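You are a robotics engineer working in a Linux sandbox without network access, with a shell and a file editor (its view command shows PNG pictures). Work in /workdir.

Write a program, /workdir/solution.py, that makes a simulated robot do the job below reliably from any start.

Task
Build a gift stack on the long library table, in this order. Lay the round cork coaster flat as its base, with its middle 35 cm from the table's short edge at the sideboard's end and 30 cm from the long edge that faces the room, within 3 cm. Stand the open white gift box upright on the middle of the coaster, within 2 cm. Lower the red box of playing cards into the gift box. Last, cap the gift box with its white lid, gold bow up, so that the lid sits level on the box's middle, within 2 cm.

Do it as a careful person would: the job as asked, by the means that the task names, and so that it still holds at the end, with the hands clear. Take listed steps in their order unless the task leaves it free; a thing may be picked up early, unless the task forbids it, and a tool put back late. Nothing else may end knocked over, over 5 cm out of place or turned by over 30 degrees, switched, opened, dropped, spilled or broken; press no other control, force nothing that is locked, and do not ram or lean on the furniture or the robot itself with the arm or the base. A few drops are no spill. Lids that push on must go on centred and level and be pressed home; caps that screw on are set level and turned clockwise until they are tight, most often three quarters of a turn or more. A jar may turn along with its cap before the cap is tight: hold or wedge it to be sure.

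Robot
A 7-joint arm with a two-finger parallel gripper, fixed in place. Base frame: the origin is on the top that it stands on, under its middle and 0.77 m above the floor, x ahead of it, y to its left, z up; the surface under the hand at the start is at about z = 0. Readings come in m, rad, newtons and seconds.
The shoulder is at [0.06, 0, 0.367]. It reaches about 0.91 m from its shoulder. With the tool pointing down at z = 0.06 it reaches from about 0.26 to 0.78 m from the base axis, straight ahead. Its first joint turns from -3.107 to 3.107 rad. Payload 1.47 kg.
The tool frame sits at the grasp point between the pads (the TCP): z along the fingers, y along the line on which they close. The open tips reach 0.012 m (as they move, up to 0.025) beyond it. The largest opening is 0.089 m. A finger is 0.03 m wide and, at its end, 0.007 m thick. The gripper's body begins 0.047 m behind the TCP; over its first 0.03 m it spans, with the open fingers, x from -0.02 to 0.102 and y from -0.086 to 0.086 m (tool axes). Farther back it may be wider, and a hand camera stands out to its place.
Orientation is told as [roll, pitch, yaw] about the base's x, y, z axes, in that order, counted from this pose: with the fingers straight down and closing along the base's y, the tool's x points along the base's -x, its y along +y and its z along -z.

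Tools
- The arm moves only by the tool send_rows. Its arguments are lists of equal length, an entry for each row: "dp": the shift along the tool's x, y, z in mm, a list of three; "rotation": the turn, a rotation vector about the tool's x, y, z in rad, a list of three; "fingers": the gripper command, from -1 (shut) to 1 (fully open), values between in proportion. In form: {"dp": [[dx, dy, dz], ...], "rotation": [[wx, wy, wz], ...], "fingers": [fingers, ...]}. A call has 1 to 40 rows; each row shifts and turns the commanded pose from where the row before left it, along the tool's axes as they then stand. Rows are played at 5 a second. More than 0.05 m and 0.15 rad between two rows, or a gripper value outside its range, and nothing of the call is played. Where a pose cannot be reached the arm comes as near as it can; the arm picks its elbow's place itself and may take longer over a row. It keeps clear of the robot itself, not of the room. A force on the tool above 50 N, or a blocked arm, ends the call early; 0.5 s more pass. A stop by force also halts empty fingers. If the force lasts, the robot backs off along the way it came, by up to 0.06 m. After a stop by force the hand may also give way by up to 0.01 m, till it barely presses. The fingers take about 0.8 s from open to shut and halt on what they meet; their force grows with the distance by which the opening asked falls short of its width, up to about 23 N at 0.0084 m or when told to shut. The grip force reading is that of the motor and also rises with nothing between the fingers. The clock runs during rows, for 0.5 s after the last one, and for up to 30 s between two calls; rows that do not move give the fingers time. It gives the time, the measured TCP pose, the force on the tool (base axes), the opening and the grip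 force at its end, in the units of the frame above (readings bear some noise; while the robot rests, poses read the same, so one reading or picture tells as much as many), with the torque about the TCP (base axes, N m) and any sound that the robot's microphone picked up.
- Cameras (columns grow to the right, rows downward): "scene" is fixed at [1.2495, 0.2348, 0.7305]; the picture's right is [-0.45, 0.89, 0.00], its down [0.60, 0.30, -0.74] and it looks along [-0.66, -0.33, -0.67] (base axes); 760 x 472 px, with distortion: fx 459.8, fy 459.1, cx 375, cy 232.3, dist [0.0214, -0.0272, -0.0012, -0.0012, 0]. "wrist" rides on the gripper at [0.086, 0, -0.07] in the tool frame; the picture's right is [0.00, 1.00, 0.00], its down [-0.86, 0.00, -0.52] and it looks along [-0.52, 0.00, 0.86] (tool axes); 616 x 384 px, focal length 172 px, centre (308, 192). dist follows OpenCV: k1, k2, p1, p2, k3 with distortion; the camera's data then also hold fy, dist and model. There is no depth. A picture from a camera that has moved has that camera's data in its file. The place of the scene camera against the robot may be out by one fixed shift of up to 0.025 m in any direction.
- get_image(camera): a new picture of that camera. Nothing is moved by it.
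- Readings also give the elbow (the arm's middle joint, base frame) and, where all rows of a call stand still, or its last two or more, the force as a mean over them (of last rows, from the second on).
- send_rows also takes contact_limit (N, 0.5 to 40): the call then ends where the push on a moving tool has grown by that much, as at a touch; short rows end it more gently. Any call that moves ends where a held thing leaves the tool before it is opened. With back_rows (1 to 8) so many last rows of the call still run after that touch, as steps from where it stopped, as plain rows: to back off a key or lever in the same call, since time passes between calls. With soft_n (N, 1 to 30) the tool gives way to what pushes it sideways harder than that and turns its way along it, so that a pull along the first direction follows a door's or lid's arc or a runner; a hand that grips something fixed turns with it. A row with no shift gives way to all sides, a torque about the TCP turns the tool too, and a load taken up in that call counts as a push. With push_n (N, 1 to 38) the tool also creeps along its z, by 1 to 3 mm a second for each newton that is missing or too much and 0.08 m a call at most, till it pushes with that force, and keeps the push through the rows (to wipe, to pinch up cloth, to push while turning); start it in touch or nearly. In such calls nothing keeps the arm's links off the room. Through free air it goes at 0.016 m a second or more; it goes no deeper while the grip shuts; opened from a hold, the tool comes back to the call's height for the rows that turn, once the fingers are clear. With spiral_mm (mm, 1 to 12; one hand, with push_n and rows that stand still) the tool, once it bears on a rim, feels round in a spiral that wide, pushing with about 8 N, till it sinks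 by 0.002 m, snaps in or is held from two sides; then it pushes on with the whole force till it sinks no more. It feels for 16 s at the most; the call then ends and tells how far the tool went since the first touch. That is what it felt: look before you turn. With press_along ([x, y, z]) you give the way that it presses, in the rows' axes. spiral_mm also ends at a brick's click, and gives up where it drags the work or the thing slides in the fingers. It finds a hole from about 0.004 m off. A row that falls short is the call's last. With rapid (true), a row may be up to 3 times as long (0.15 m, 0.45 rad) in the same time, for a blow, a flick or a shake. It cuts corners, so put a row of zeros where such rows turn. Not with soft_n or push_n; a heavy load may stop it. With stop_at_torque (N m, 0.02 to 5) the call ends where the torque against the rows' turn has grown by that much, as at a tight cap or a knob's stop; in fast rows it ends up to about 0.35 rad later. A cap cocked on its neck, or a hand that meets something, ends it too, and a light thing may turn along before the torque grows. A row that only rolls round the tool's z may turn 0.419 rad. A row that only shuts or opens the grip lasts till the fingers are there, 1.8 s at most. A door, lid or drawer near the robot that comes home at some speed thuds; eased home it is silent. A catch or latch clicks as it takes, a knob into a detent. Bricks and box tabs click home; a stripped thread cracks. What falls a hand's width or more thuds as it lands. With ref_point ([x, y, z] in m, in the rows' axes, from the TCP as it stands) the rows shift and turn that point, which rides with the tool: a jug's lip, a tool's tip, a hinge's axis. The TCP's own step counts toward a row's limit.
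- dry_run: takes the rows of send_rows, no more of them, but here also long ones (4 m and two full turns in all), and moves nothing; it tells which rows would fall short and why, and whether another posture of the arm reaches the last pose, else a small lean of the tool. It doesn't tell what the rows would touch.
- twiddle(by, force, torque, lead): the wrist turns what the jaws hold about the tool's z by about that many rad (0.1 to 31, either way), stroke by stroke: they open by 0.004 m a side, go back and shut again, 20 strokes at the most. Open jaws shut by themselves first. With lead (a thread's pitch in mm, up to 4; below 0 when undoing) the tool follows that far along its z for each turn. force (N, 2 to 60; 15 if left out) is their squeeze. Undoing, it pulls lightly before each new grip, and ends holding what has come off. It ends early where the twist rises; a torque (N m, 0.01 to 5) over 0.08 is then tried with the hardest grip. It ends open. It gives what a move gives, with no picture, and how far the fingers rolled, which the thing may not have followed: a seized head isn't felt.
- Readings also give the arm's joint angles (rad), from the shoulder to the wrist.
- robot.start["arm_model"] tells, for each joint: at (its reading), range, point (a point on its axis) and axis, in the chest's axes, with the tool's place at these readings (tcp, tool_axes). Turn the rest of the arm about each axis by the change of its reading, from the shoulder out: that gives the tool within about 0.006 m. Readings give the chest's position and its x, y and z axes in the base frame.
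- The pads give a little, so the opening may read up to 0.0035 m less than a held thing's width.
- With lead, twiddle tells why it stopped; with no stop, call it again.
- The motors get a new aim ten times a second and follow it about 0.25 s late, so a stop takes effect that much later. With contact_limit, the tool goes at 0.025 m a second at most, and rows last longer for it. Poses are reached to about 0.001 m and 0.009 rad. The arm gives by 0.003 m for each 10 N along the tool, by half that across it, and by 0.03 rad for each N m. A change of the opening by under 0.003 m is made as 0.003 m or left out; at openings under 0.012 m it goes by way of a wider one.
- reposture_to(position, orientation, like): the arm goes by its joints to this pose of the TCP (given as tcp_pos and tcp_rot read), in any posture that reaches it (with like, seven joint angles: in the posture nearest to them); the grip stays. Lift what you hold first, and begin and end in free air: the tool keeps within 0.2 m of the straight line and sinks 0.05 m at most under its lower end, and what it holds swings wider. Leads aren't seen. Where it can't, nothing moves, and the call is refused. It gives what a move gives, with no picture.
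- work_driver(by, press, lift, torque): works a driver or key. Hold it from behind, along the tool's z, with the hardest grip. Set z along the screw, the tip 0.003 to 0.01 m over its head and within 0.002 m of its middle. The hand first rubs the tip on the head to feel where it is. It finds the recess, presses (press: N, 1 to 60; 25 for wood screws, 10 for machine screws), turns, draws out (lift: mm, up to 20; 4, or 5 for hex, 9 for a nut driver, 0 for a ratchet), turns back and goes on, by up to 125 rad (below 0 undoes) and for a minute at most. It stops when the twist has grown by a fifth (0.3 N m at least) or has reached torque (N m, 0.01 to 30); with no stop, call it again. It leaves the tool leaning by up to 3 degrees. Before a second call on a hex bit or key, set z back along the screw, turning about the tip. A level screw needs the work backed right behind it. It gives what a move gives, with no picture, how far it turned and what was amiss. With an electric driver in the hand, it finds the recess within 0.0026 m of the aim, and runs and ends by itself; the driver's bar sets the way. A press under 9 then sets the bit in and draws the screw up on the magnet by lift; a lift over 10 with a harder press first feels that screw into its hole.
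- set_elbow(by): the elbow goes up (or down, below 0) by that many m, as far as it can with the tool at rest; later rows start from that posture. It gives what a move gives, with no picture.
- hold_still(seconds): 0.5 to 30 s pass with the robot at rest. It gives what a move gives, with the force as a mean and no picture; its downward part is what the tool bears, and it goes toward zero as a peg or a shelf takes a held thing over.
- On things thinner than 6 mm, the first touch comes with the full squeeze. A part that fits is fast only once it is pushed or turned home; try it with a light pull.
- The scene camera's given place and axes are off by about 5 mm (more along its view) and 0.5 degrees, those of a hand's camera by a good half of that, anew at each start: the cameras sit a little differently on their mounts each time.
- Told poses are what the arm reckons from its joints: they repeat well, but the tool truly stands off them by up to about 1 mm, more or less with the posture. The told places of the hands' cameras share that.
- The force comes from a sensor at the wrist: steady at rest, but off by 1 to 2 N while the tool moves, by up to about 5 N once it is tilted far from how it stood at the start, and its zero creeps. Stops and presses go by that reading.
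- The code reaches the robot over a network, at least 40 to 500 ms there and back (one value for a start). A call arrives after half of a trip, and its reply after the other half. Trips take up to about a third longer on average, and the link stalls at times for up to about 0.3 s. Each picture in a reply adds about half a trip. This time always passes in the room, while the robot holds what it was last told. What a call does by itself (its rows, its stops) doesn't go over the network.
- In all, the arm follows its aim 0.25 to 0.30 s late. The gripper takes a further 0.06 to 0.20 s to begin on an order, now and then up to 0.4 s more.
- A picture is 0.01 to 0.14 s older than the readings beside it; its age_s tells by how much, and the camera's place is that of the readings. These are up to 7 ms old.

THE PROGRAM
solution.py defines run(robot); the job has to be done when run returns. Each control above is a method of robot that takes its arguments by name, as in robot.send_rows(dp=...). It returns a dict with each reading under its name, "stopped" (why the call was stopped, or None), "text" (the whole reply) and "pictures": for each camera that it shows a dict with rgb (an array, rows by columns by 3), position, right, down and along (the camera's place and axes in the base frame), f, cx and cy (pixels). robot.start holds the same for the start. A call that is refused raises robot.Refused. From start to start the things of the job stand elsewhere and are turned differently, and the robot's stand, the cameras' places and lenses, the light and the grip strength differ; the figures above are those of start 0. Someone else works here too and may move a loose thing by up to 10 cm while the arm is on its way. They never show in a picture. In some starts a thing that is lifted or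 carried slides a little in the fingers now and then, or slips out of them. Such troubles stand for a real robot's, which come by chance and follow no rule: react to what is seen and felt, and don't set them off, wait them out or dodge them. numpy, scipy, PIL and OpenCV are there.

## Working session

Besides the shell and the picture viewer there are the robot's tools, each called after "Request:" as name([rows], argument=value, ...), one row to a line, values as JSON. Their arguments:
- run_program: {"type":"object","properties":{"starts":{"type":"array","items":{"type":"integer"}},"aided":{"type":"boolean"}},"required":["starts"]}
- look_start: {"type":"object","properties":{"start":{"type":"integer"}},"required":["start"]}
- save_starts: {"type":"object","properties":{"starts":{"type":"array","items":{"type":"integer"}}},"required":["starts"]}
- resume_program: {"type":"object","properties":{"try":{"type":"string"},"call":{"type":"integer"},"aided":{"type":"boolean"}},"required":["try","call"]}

Start 0 reads:
clock: 0.0
tcp_pos: [0.3895, -0.2501, 0.3788]
tcp_rot: [0.0, 0.0, 0.0]
force: [0.0, 0.0, 0.0]
moment: [0.0, 0.0, 0.0]
finger_gap: 0.0888
gripper_force: 0.1
joint angles: [-0.784, -0.216, 0.122, 2.119, 0.028, 1.237, 2.468]
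elbow: [0.0559, 0.0131, 0.6641]
chest position: [-0.0001, 0.0, 0.367]
chest axes: [[1.0, 0.0, 0.0], [0.0, 1.0, 0.0], [0.0, 0.0, 1.0]]
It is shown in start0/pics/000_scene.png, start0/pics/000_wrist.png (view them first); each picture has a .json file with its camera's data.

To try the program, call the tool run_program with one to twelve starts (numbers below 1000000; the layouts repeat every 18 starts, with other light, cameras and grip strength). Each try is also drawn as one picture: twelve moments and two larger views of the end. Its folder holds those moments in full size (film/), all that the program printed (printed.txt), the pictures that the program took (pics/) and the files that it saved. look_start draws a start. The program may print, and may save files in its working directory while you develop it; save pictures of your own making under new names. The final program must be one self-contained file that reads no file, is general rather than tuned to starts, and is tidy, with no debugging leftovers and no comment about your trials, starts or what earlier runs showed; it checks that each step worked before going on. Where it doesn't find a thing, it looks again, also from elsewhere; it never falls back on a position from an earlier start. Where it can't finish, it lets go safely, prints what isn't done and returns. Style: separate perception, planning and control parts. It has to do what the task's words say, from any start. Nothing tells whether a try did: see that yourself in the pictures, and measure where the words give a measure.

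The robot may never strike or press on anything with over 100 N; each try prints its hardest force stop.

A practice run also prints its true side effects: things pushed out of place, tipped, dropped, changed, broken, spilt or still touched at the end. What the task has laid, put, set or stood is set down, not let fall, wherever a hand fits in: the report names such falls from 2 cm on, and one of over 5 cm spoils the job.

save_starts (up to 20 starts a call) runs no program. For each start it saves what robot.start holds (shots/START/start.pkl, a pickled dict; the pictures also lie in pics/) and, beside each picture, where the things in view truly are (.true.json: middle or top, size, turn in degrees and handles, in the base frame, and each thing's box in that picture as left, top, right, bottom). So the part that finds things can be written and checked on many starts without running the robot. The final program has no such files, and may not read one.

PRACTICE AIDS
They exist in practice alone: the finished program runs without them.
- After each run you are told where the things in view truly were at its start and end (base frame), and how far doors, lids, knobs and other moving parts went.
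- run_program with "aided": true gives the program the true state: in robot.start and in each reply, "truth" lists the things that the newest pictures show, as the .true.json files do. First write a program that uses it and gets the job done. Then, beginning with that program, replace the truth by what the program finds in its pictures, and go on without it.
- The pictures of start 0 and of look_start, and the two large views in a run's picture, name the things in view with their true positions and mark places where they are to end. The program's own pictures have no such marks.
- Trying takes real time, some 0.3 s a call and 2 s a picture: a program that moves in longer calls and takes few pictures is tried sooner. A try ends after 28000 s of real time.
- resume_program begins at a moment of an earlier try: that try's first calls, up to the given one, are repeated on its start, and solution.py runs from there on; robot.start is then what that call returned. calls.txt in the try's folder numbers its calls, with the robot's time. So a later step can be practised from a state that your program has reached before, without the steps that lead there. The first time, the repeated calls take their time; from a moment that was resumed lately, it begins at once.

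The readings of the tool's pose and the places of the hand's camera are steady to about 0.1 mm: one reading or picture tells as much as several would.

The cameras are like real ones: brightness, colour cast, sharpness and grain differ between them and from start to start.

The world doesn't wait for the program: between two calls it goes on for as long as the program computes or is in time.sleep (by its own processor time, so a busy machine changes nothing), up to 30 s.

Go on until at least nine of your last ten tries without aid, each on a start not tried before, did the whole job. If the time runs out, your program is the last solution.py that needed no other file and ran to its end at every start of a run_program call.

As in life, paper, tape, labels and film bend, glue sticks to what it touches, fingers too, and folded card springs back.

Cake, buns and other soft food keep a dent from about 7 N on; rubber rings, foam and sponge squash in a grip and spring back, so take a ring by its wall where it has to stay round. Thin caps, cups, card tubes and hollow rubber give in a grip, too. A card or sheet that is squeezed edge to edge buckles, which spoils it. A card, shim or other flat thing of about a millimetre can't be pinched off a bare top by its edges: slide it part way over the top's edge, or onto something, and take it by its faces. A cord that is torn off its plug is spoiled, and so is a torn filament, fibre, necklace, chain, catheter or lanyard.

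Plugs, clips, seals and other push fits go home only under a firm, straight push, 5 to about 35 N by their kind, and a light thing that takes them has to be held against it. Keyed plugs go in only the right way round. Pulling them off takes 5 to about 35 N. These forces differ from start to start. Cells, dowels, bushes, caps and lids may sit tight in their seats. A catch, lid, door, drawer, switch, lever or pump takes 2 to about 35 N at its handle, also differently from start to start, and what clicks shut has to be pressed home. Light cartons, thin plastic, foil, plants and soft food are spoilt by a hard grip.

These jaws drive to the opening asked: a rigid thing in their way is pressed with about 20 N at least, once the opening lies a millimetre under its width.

```bash
cd /workdir; ls -laR . | head -50; cat start0/pics/*.json; nproc; free -g; python3 -c "import cv2, scipy, numpy, sys; print(cv2.__version__, scipy.__version__, numpy.__version__, sys.version)"
```

```text
.:
total 16
drwxr-xr-x  4 agent agent 4096 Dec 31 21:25 .
drwxr-xr-x 22 root  root  4096 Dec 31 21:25 ..
drwxr-xr-x  2 agent agent 4096 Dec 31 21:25 pics
drwxr-xr-x  3 agent agent 4096 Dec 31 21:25 start0

./pics:
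total 8
drwxr-xr-x 2 agent agent 4096 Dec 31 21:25 .
drwxr-xr-x 4 agent agent 4096 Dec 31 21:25 ..

./start0:
total 12
drwxr-xr-x 3 agent agent 4096 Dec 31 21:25 .
drwxr-xr-x 4 agent agent 4096 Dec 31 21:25 ..
drwxr-xr-x 2 agent agent 4096 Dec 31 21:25 pics

./start0/pics:
total 868
drwxr-xr-x 2 agent agent   4096 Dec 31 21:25 .
drwxr-xr-x 3 agent agent   4096 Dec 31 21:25 ..
-rw-r--r-- 1 agent agent    278 Jan  1  1970 000_scene.json
-rw-r--r-- 1 agent agent 537017 Jan  1  1970 000_scene.png
-rw-r--r-- 1 agent agent    197 Jan  1  1970 000_wrist.json
-rw-r--r-- 1 agent agent 331545 Jan  1  1970 000_wrist.png
{"position": [1.2495, 0.2348, 0.7305], "right": [-0.4507, 0.8927, 0.0], "down": [0.6019, 0.3039, -0.7385], "along": [-0.6592, -0.3329, -0.6743], "f": 459.8, "cx": 375.0, "cy": 232.3, "fy": 459.1, "dist": [0.0214, -0.0272, -0.0012, -0.0012, 0], "model": "radial", "age_s": 0.051}{"position": [0.3026, -0.2498, 0.4494], "right": [0.0006, 1.0, 0.0003], "down": [0.8562, -0.0007, 0.5166], "along": [0.5166, -0.0001, -0.8562], "f": 171.5, "cx": 308.0, "cy": 192.0, "age_s": 0.032}2
               total        used        free      shared  buff/cache   available
Mem:               3           0           3           0           0           3
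Swap:              0           0           0
4.12.0 1.16.1 2.3.5 3.13.15 (main, Aug  5 2026, 12:25:43) [GCC 15.3.0]
```

View /workdir/start0/pics/000_scene.png

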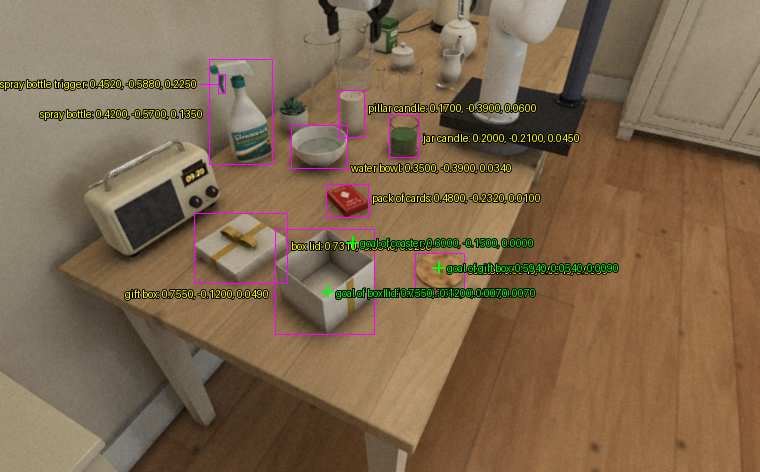

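View /workdir/start0/pics/000_wrist.png

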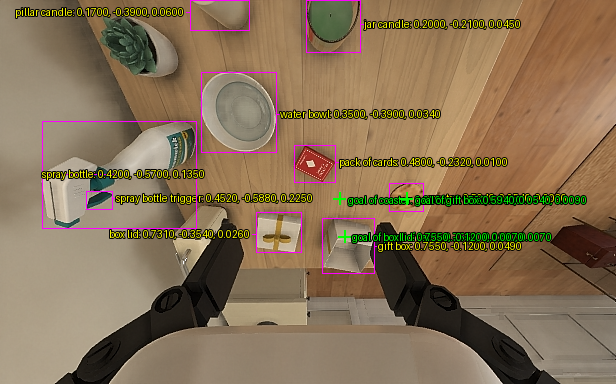

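Request:
save_starts(starts=[0,1,2,3,4,5,6,7,8,9,10,11,12,13,14,15,16,17])

```text
shots/0: start.pkl, pics/000_scene.true.json, pics/000_wrist.true.json
shots/1: start.pkl, pics/000_scene.true.json, pics/000_wrist.true.json
shots/2: start.pkl, pics/000_scene.true.json, pics/000_wrist.true.json
shots/3: start.pkl, pics/000_scene.true.json, pics/000_wrist.true.json
shots/4: start.pkl, pics/000_scene.true.json, pics/000_wrist.true.json
shots/5: start.pkl, pics/000_scene.true.json, pics/000_wrist.true.json
shots/6: start.pkl, pics/000_scene.true.json, pics/000_wrist.true.json
shots/7: start.pkl, pics/000_scene.true.json, pics/000_wrist.true.json
shots/8: start.pkl, pics/000_scene.true.json, pics/000_wrist.true.json
shots/9: start.pkl, pics/000_scene.true.json, pics/000_wrist.true.json
shots/10: start.pkl, pics/000_scene.true.json, pics/000_wrist.true.json
shots/11: start.pkl, pics/000_scene.true.json, pics/000_wrist.true.json
shots/12: start.pkl, pics/000_scene.true.json, pics/000_wrist.true.json
shots/13: start.pkl, pics/000_scene.true.json, pics/000_wrist.true.json
shots/14: start.pkl, pics/000_scene.true.json, pics/000_wrist.true.json
shots/15: start.pkl, pics/000_scene.true.json, pics/000_wrist.true.json
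shots/16: start.pkl, pics/000_scene.true.json, pics/000_wrist.true.json
shots/17: start.pkl, pics/000_scene.true.json, pics/000_wrist.true.json
```

```bash
cd /workdir; ls -R shots/0; cat shots/0/pics/000_scene.true.json; echo; cat shots/0/pics/000_wrist.true.json; python3 -c "
import pickle
d=pickle.load(open('shots/0/start.pkl','rb'))
for k,v in d.items():
    if k=='pictures':
        for c,p in v.items():
            print(c,{a:(b if a!='rgb' else b.shape) for a,b in p.items()})
    else: print(k,':',v)
"
```

```text
shots/0:
pics
start.pkl

shots/0/pics:
000_scene.json
000_scene.png
000_scene.true.json
000_wrist.json
000_wrist.png
000_wrist.true.json
{"time_s": 0.0, "things": [{"name": "coaster", "centre": [0.594, 0.054, 0.003], "size": [0.1, 0.1, 0.006], "yaw": -3.0, "tilt": 0, "foot_top_z": [0.0, 0.006], "box": [415, 253, 464, 290]}, {"name": "left part of the library table", "top": [0.67, -0.25, 0.0], "size": [0.52, 0.74], "yaw": 0.0}, {"name": "gift box", "centre": [0.755, -0.12, 0.049], "size": [0.131, 0.131, 0.097], "yaw": -16.0, "tilt": 0, "foot_top_z": [0.0, 0.097], "box": [275, 229, 374, 334]}, {"name": "pack of cards", "centre": [0.48, -0.232, 0.01], "size": [0.066, 0.092, 0.019], "yaw": -29.0, "tilt": 0, "foot_top_z": [0.0, 0.019], "box": [326, 184, 368, 217]}, {"name": "box lid", "centre": [0.731, -0.354, 0.026], "size": [0.139, 0.139, 0.052], "yaw": -102.0, "tilt": 0, "foot_top_z": [0.0, 0.052], "box": [194, 213, 287, 283]}, {"name": "spray bottle trigger", "centre": [0.452, -0.588, 0.225], "handles": [[0.458, -0.592, 0.22]], "moves": "turns", "axis": [0.5, 0.87, 0.0], "pivot": [0.448, -0.586, 0.248], "now": -0.0, "shut_open": [0.0, 20.0], "box": [218, 74, 225, 93]}, {"name": "water bowl", "centre": [0.35, -0.39, 0.034], "size": [0.15, 0.148, 0.068],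 "yaw": 180.0, "tilt": 0, "foot_top_z": [0.0, 0.068], "box": [291, 125, 347, 168]}, {"name": "jar candle", "centre": [0.2, -0.21, 0.045], "size": [0.08, 0.08, 0.09], "yaw": 180.0, "tilt": 0, "foot_top_z": [0.0, 0.09], "box": [389, 115, 419, 157]}, {"name": "pillar candle", "centre": [0.17, -0.39, 0.06], "size": [0.068, 0.068, 0.119], "yaw": 180.0, "tilt": 0, "foot_top_z": [0.0, 0.119], "box": [339, 90, 364, 137]}, {"name": "spray bottle", "centre": [0.42, -0.57, 0.135], "size": [0.111, 0.058, 0.27], "yaw": 150.0, "tilt": 0, "foot_top_z": [0.0, 0.27], "box": [209, 59, 272, 164]}]}
{"time_s": 0.0, "things": [{"name": "coaster", "centre": [0.594, 0.054, 0.003], "size": [0.1, 0.1, 0.006], "yaw": -3.0, "tilt": 0, "foot_top_z": [0.0, 0.006], "box": [389, 183, 423, 211]}, {"name": "left part of the library table", "top": [0.67, -0.25, 0.0], "size": [0.52, 0.74], "yaw": 0.0}, {"name": "gift box", "centre": [0.755, -0.12, 0.049], "size": [0.131, 0.131, 0.097], "yaw": -16.0, "tilt": 0, "foot_top_z": [0.0, 0.097], "box": [322, 218, 374, 273]}, {"name": "pack of cards", "centre": [0.48, -0.232, 0.01], "size": [0.066, 0.092, 0.019], "yaw": -29.0, "tilt": 0, "foot_top_z": [0.0, 0.019], "box": [294, 145, 335, 182]}, {"name": "box lid", "centre": [0.731, -0.354, 0.026], "size": [0.139, 0.139, 0.052], "yaw": -102.0, "tilt": 0, "foot_top_z": [0.0, 0.052], "box": [256, 212, 301, 252]}, {"name": "spray bottle trigger", "centre": [0.452, -0.588, 0.225], "handles": [[0.458, -0.592, 0.22]], "moves": "turns", "axis": [0.5, 0.87, 0.0], "pivot": [0.448, -0.586, 0.248], "now": -0.0, "shut_open": [0.0, 20.0], "box": [86, 191, 112, 209]}, {"name": "water bowl", "centre": [0.35, -0.39, 0.034], "size": [0.15, 0.148, 0.068], "yaw": 180.0, "tilt": 0, "foot_top_z": [0.0, 0.068], "box": [201, 72, 276, 152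]}, {"name": "jar candle", "centre": [0.2, -0.21, 0.045], "size": [0.08, 0.08, 0.09], "yaw": 180.0, "tilt": 0, "foot_top_z": [0.0, 0.09], "box": [306, 0, 360, 52]}, {"name": "pillar candle", "centre": [0.17, -0.39, 0.06], "size": [0.068, 0.068, 0.119], "yaw": 180.0, "tilt": 0, "foot_top_z": [0.0, 0.119], "box": [190, 0, 249, 30]}, {"name": "spray bottle", "centre": [0.42, -0.57, 0.135], "size": [0.111, 0.058, 0.27], "yaw": 150.0, "tilt": 0, "foot_top_z": [0.0, 0.27], "box": [42, 121, 196, 228]}]}stopped : None
text : clock: 0.0
tcp_pos: [0.3895, -0.2501, 0.3788]
tcp_rot: [0.0, 0.0, 0.0]
force: [0.0, 0.0, 0.0]
moment: [0.0, 0.0, 0.0]
finger_gap: 0.0888
gripper_force: 0.1
joint angles: [-0.784, -0.216, 0.122, 2.119, 0.028, 1.237, 2.468]
elbow: [0.0559, 0.0131, 0.6641]
chest position: [-0.0001, 0.0, 0.367]
chest axes: [[1.0, 0.0, 0.0], [0.0, 1.0, 0.0], [0.0, 0.0, 1.0]]
clock : 0.0
tcp_pos : [0.3895, -0.2501, 0.3788]
tcp_rot : [0.0, 0.0, 0.0]
force : [0.0, 0.0, 0.0]
moment : [0.0, 0.0, 0.0]
finger_gap : 0.0888
gripper_force : 0.1
joint angles : [-0.784, -0.216, 0.122, 2.119, 0.028, 1.237, 2.468]
elbow : [0.0559, 0.0131, 0.6641]
chest position : [-0.0001, 0.0, 0.367]
chest axes : [[1.0, 0.0, 0.0], [0.0, 1.0, 0.0], [0.0, 0.0, 1.0]]
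scene {'position': array([1.2495, 0.2348, 0.7305]), 'right': array([-0.4507,  0.8927,  0.    ]), 'down': array([ 0.6019,  0.3039, -0.7385]), 'along': array([-0.6592, -0.3329, -0.6743]), 'f': 459.8, 'cx': 375.0, 'cy': 232.3, 'fy': 459.1, 'dist': array([ 0.0214, -0.0272, -0.0012, -0.0012,  0.    ]), 'model': 'radial', 'age_s': 0.051, 'rgb': (472, 760, 3)}
wrist {'position': array([ 0.3026, -0.2498,  0.4494]), 'right': array([6.e-04, 1.e+00, 3.e-04]), 'down': array([ 8.562e-01, -7.000e-04,  5.166e-01]), 'along': array([ 5.166e-01, -1.000e-04, -8.562e-01]), 'f': 171.5, 'cx': 308.0, 'cy': 192.0, 'age_s': 0.032, 'rgb': (384, 616, 3)}
arm_model : {'at': [-0.78383, -0.21694, 0.12235, 2.11935, 0.02845, 1.23779, 2.4679], 'range': [[-3.05433, 3.05433], [-2.02458, 2.05949], [-3.05433, 3.05433], [-0.05236, 3.15905], [-3.05433, 3.05433], [-1.65806, 3.10669], [-3.05433, 3.05433]], 'point': [[0.06, 0.0, 0.0], [0.06, 0.0, 0.0], [0.0153, 0.0445, 0.2862], [0.0559, 0.0131, 0.2974], [0.3301, -0.2028, 0.2586], [0.3301, -0.2028, 0.2586], [0.3895, -0.2502, 0.1616]], 'axis': [[0.0, 0.0, 1.0], [0.706, 0.7082, 0.0], [-0.1524, 0.1519, 0.9766], [0.6163, 0.7871, -0.0263], [0.7388, -0.5894, -0.3269], [0.6238, 0.7816, 0.0007], [0.0004, 0.0006, -1.0]], 'slides': [False, False, False, False, False, False, False], 'tcp': [0.3896, -0.2501, 0.0118], 'tool_axes': [[-1.0, -0.0002, -0.0004], [-0.0002, 1.0, 0.0006], [0.0004, 0.0006, -1.0]]}
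```

```bash
cd /workdir; python3 -c "
import pickle,json,numpy as np
for s in range(18):
    d=pickle.load(open(f'shots/{s}/start.pkl','rb'))
    print('==',s,d['tcp_pos'],d['tcp_rot'],d['pictures']['scene']['position'],d['pictures']['scene']['f'],d['pictures']['wrist']['f'], d['chest position'])
    seen={}
    for c in ['scene','wrist']:
        for t in json.load(open(f'shots/{s}/pics/000_{c}.true.json'))['things']:
            seen.setdefault(t['name'],t)
    for n,t in seen.items():
        if 'trigger' in n: continue
        print('   ',n,t.get('centre',t.get('top')),t.get('size'),t.get('yaw'),t.get('tilt'))
"
python3 -c "
from PIL import Image
for c,(w,h) in [('scene',(760,472)),('wrist',(616,384))]:
  for k in range(3):
    im=Image.new('RGB',(w*2,h*3))
    for i in range(6):
        im.paste(Image.open(f'/workdir/shots/{k*6+i}/pics/000_{c}.png'),((i%2)*w,(i//2)*h))
    im.save(f'/tmp/m_{c}{k}.png')
"
```

```text
== 0 [0.3895, -0.2501, 0.3788] [0.0, 0.0, 0.0] [1.2495 0.2348 0.7305] 459.8 171.5 [-0.0001, 0.0, 0.367]
    coaster [0.594, 0.054, 0.003] [0.1, 0.1, 0.006] -3.0 0
    left part of the library table [0.67, -0.25, 0.0] [0.52, 0.74] 0.0 None
    gift box [0.755, -0.12, 0.049] [0.131, 0.131, 0.097] -16.0 0
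    pack of cards [0.48, -0.232, 0.01] [0.066, 0.092, 0.019] -29.0 0
    box lid [0.731, -0.354, 0.026] [0.139, 0.139, 0.052] -102.0 0
    water bowl [0.35, -0.39, 0.034] [0.15, 0.148, 0.068] 180.0 0
    jar candle [0.2, -0.21, 0.045] [0.08, 0.08, 0.09] 180.0 0
    pillar candle [0.17, -0.39, 0.06] [0.068, 0.068, 0.119] 180.0 0
    spray bottle [0.42, -0.57, 0.135] [0.111, 0.058, 0.27] 150.0 0
== 1 [0.4096, 0.2154, 0.3639] [0.0, 0.0, 0.0] [1.0112 0.0809 0.9803] 468.2 171.5 [-0.0001, 0.0, 0.367]
    coaster [0.373, 0.057, 0.003] [0.1, 0.1, 0.006] -177.0 0
    left part of the library table [0.62, -0.25, 0.0] [0.52, 0.74] 0.0 None
    gift box [0.716, 0.069, 0.049] [0.131, 0.131, 0.097] -59.0 0
    pack of cards [0.433, -0.353, 0.01] [0.066, 0.092, 0.019] 19.0 0
    box lid [0.736, -0.325, 0.026] [0.139, 0.139, 0.052] 163.0 0
== 2 [0.3705, 0.2774, 0.3837] [0.0, 0.0, 0.0] [ 1.112  -0.4319  0.9615] 528.1 171.5 [0.0, 0.0002, 0.367]
    coaster [0.492, -0.074, 0.003] [0.1, 0.1, 0.006] -110.0 0
    left part of the library table [0.67, -0.25, 0.0] [0.52, 0.74] 0.0 None
    gift box [0.715, 0.006, 0.049] [0.131, 0.131, 0.097] -164.0 0
    pack of cards [0.618, -0.306, 0.01] [0.066, 0.092, 0.019] -106.0 0
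    box lid [0.825, -0.189, 0.026] [0.139, 0.139, 0.052] 129.0 0
== 3 [0.4176, 0.3327, 0.3392] [0.0, 0.0, 0.002] [ 1.0222 -0.4632  0.9931] 554.6 171.5 [0.0, 0.0001, 0.367]
    coaster [0.592, 0.051, 0.003] [0.1, 0.1, 0.006] 148.0 0
    left part of the library table [0.67, -0.2, 0.0] [0.52, 0.74] 0.0 None
    gift box [0.815, -0.014, 0.049] [0.131, 0.131, 0.097] 26.0 0
    pack of cards [0.505, -0.29, 0.01] [0.066, 0.092, 0.019] 117.0 0
    box lid [0.8, -0.226, 0.026] [0.139, 0.139, 0.052] -19.0 0
== 4 [0.3958, -0.24, 0.4062] [-0.004, 0.0, 0.0] [ 1.214  -0.4007  0.9133] 637.8 171.5 [0.0002, -0.0, 0.367]
    coaster [0.603, 0.109, 0.003] [0.1, 0.1, 0.006] 172.0 0
    left part of the library table [0.67, -0.2, 0.0] [0.52, 0.74] 0.0 None
    gift box [0.822, 0.099, 0.049] [0.131, 0.131, 0.097] 44.0 0
    pack of cards [0.533, -0.279, 0.01] [0.066, 0.092, 0.019] 119.0 0
    box lid [0.795, -0.219, 0.026] [0.139, 0.139, 0.052] 4.0 0
    water bowl [0.35, -0.34, 0.034] [0.15, 0.148, 0.068] 180.0 0
    spray bottle [0.42, -0.52, 0.135] [0.111, 0.058, 0.27] 150.0 0
    pillar candle [0.17, -0.34, 0.06] [0.068, 0.068, 0.119] 180.0 0
    jar candle [0.2, -0.16, 0.045] [0.08, 0.08, 0.09] 180.0 0
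== 5 [0.4733, 0.2466, 0.3812] [0.0, 0.002, 0.0] [0.7973 0.6386 0.6777] 539.1 171.5 [-0.0, -0.0, 0.3669]
    coaster [0.619, -0.007, 0.003] [0.1, 0.1, 0.006] -34.0 0
    left part of the library table [0.67, -0.2, 0.0] [0.52, 0.74] 0.0 None
    gift box [0.786, 0.141, 0.049] [0.131, 0.131, 0.097] 82.0 0
    pack of cards [0.476, -0.321, 0.01] [0.066, 0.092, 0.019] -177.0 0
    box lid [0.733, -0.322, 0.026] [0.139, 0.139, 0.052] -167.0 0
== 6 [0.3982, 0.2357, 0.3664] [0.0, 0.0, 0.0] [0.8318 0.3754 0.9559] 500.0 171.5 [-0.0001, -0.0, 0.367]
    coaster [0.735, 0.094, 0.003] [0.1, 0.1, 0.006] -137.0 0
    left part of the library table [0.67, -0.2, 0.0] [0.52, 0.74] 0.0 None
    gift box [0.797, -0.125, 0.049] [0.131, 0.131, 0.097] -98.0 0
    pack of cards [0.477, -0.191, 0.01] [0.066, 0.092, 0.019] -3.0 0
    box lid [0.724, -0.361, 0.026] [0.139, 0.139, 0.052] -88.0 0
== 7 [0.4502, -0.1048, 0.3945] [0.0, 0.002, 0.0] [0.8923 0.4517 0.8166] 489.4 171.5 [0.0002, 0.0, 0.367]
    coaster [0.445, 0.015, 0.003] [0.1, 0.1, 0.006] -1.0 0
    left part of the library table [0.67, -0.25, 0.0] [0.52, 0.74] 0.0 None
    gift box [0.79, -0.021, 0.049] [0.131, 0.131, 0.097] -170.0 0
    pack of cards [0.609, -0.426, 0.01] [0.066, 0.092, 0.019] -30.0 0
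    box lid [0.853, -0.291, 0.026] [0.139, 0.139, 0.052] 127.0 0
== 8 [0.4129, 0.2697, 0.3464] [0.0, 0.0, 0.0] [1.0871 0.0728 0.9166] 476.1 171.5 [-0.0001, 0.0, 0.3672]
    coaster [0.45, -0.06, 0.003] [0.1, 0.1, 0.006] -139.0 0
    left part of the library table [0.62, -0.25, 0.0] [0.52, 0.74] 0.0 None
    gift box [0.779, 0.026, 0.049] [0.131, 0.131, 0.097] -67.0 0
    pack of cards [0.373, -0.231, 0.01] [0.066, 0.092, 0.019] -83.0 0
    box lid [0.761, -0.199, 0.026] [0.139, 0.139, 0.052] 82.0 0
== 9 [0.4154, 0.2028, 0.3417] [0.0, 0.002, -0.002] [ 1.1863 -0.0493  0.8781] 517.1 171.5 [0.0, -0.0001, 0.367]
    coaster [0.454, -0.066, 0.003] [0.1, 0.1, 0.006] -87.0 0
    left part of the library table [0.62, -0.25, 0.0] [0.52, 0.74] 0.0 None
    gift box [0.792, -0.102, 0.049] [0.131, 0.131, 0.097] 86.0 0
    pack of cards [0.388, -0.185, 0.01] [0.066, 0.092, 0.019] 86.0 0
    box lid [0.713, -0.292, 0.026] [0.139, 0.139, 0.052] 50.0 0
== 10 [0.3769, 0.1066, 0.4039] [0.0, 0.0, -0.002] [ 1.219  -0.3941  0.8892] 577.0 171.5 [-0.0, -0.0001, 0.367]
    coaster [0.545, 0.074, 0.003] [0.1, 0.1, 0.006] 155.0 0
    left part of the library table [0.67, -0.15, 0.0] [0.52, 0.74] 0.0 None
    gift box [0.755, 0.158, 0.049] [0.131, 0.131, 0.097] 41.0 0
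    pack of cards [0.672, -0.307, 0.01] [0.066, 0.092, 0.019] -131.0 0
    box lid [0.856, -0.067, 0.026] [0.139, 0.139, 0.052] -54.0 0
== 11 [0.459, 0.0561, 0.3404] [0.0, 0.0, 0.0] [0.8883 0.4831 0.8365] 466.7 171.5 [0.0, -0.0002, 0.3669]
    coaster [0.482, 0.103, 0.003] [0.1, 0.1, 0.006] 178.0 0
    left part of the library table [0.67, -0.2, 0.0] [0.52, 0.74] 0.0 None
    gift box [0.746, 0.011, 0.049] [0.131, 0.131, 0.097] 167.0 0
    pack of cards [0.549, -0.357, 0.01] [0.066, 0.092, 0.019] 149.0 0
    box lid [0.793, -0.217, 0.026] [0.139, 0.139, 0.052] -26.0 0
== 12 [0.3535, 0.2984, 0.4047] [0.0, 0.0, -0.002] [ 1.1813 -0.4223  0.9019] 496.3 171.5 [0.0001, 0.0001, 0.3671]
    coaster [0.55, 0.14, 0.003] [0.1, 0.1, 0.006] 0.0 0
    left part of the library table [0.67, -0.15, 0.0] [0.52, 0.74] 0.0 None
    gift box [0.845, -0.006, 0.049] [0.131, 0.131, 0.097] 11.0 0
    pack of cards [0.663, -0.163, 0.01] [0.066, 0.092, 0.019] 168.0 0
    box lid [0.811, -0.297, 0.026] [0.139, 0.139, 0.052] 174.0 0
== 13 [0.2955, -0.3209, 0.3572] [-0.002, -0.002, 0.003] [ 1.0734 -0.4329  1.016 ] 534.6 171.5 [-0.0, 0.0, 0.3669]
    coaster [0.422, 0.133, 0.003] [0.1, 0.1, 0.006] 5.0 0
    left part of the library table [0.67, -0.2, 0.0] [0.52, 0.74] 0.0 None
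    gift box [0.786, 0.06, 0.049] [0.131, 0.131, 0.097] 106.0 0
    pack of cards [0.607, -0.274, 0.01] [0.066, 0.092, 0.019] 3.0 0
    box lid [0.81, -0.319, 0.026] [0.139, 0.139, 0.052] 7.0 0
    pillar candle [0.17, -0.34, 0.06] [0.068, 0.068, 0.119] 180.0 0
    water bowl [0.35, -0.34, 0.034] [0.15, 0.148, 0.068] 180.0 0
    spray bottle [0.42, -0.52, 0.135] [0.111, 0.058, 0.27] 150.0 0
    succulent [0.24, -0.5, 0.053] [0.084, 0.084, 0.105] 180.0 0
    jar candle [0.2, -0.16, 0.045] [0.08, 0.08, 0.09] 180.0 0
    glass vase [0.07, -0.49, 0.11] [0.11, 0.11, 0.22] 180.0 0
    bud vase [0.04, -0.31, 0.075] [0.069, 0.069, 0.15] 180.0 0
    door key [0.1, -0.22, 0.001] [0.05, 0.023, 0.002] 30.0 0
== 14 [0.3935, 0.2436, 0.3825] [0.002, -0.002, 0.0] [0.8744 0.4807 0.7789] 498.1 171.5 [0.0001, 0.0001, 0.367]
    coaster [0.388, 0.08, 0.003] [0.1, 0.1, 0.006] 22.0 0
    left part of the library table [0.62, -0.25, 0.0] [0.52, 0.74] 0.0 None
    gift box [0.779, -0.115, 0.049] [0.131, 0.131, 0.097] -73.0 0
    pack of cards [0.492, -0.336, 0.01] [0.066, 0.092, 0.019] 158.0 0
    box lid [0.687, -0.332, 0.026] [0.139, 0.139, 0.052] -98.0 0
== 15 [0.2216, 0.3419, 0.3184] [-0.002, 0.0, 0.002] [1.1208 0.7407 0.781 ] 599.6 171.5 [0.0001, -0.0, 0.367]
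    coaster [0.426, 0.51, 0.003] [0.1, 0.1, 0.006] 153.0 0
    left part of the library table [0.615, 0.261, 0.0] [0.52, 0.74] 45.0 None
    gift box [0.608, 0.428, 0.049] [0.131, 0.131, 0.097] -115.0 0
    pack of cards [0.436, 0.102, 0.01] [0.066, 0.092, 0.019] 48.0 0
    box lid [0.828, 0.271, 0.026] [0.139, 0.139, 0.052] 64.0 0
== 16 [0.0803, 0.509, 0.3283] [0.0, 0.0, -0.002] [0.5831 0.9769 0.9356] 517.4 171.5 [-0.0, -0.0001, 0.367]
    coaster [0.437, 0.41, 0.003] [0.1, 0.1, 0.006] 15.0 0
    left part of the library table [0.615, 0.262, 0.0] [0.52, 0.74] 45.0 None
    gift box [0.566, 0.583, 0.049] [0.131, 0.131, 0.097] 98.0 0
    pack of cards [0.649, 0.083, 0.01] [0.066, 0.092, 0.019] -152.0 0
    box lid [0.829, 0.346, 0.026] [0.139, 0.139, 0.052] 22.0 0
== 17 [0.3738, 0.122, 0.4128] [0.0, 0.0, 0.0] [ 1.3307 -0.3845  0.7453] 560.5 171.5 [-0.0002, -0.0001, 0.3671]
    coaster [0.355, -0.036, 0.003] [0.1, 0.1, 0.006] -133.0 0
    left part of the library table [0.62, -0.25, 0.0] [0.52, 0.74] 0.0 None
    gift box [0.828, -0.106, 0.049] [0.131, 0.131, 0.097] 110.0 0
    pack of cards [0.404, -0.241, 0.01] [0.066, 0.092, 0.019] -2.0 0
    box lid [0.773, -0.342, 0.026] [0.139, 0.139, 0.052] 10.0 0
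```

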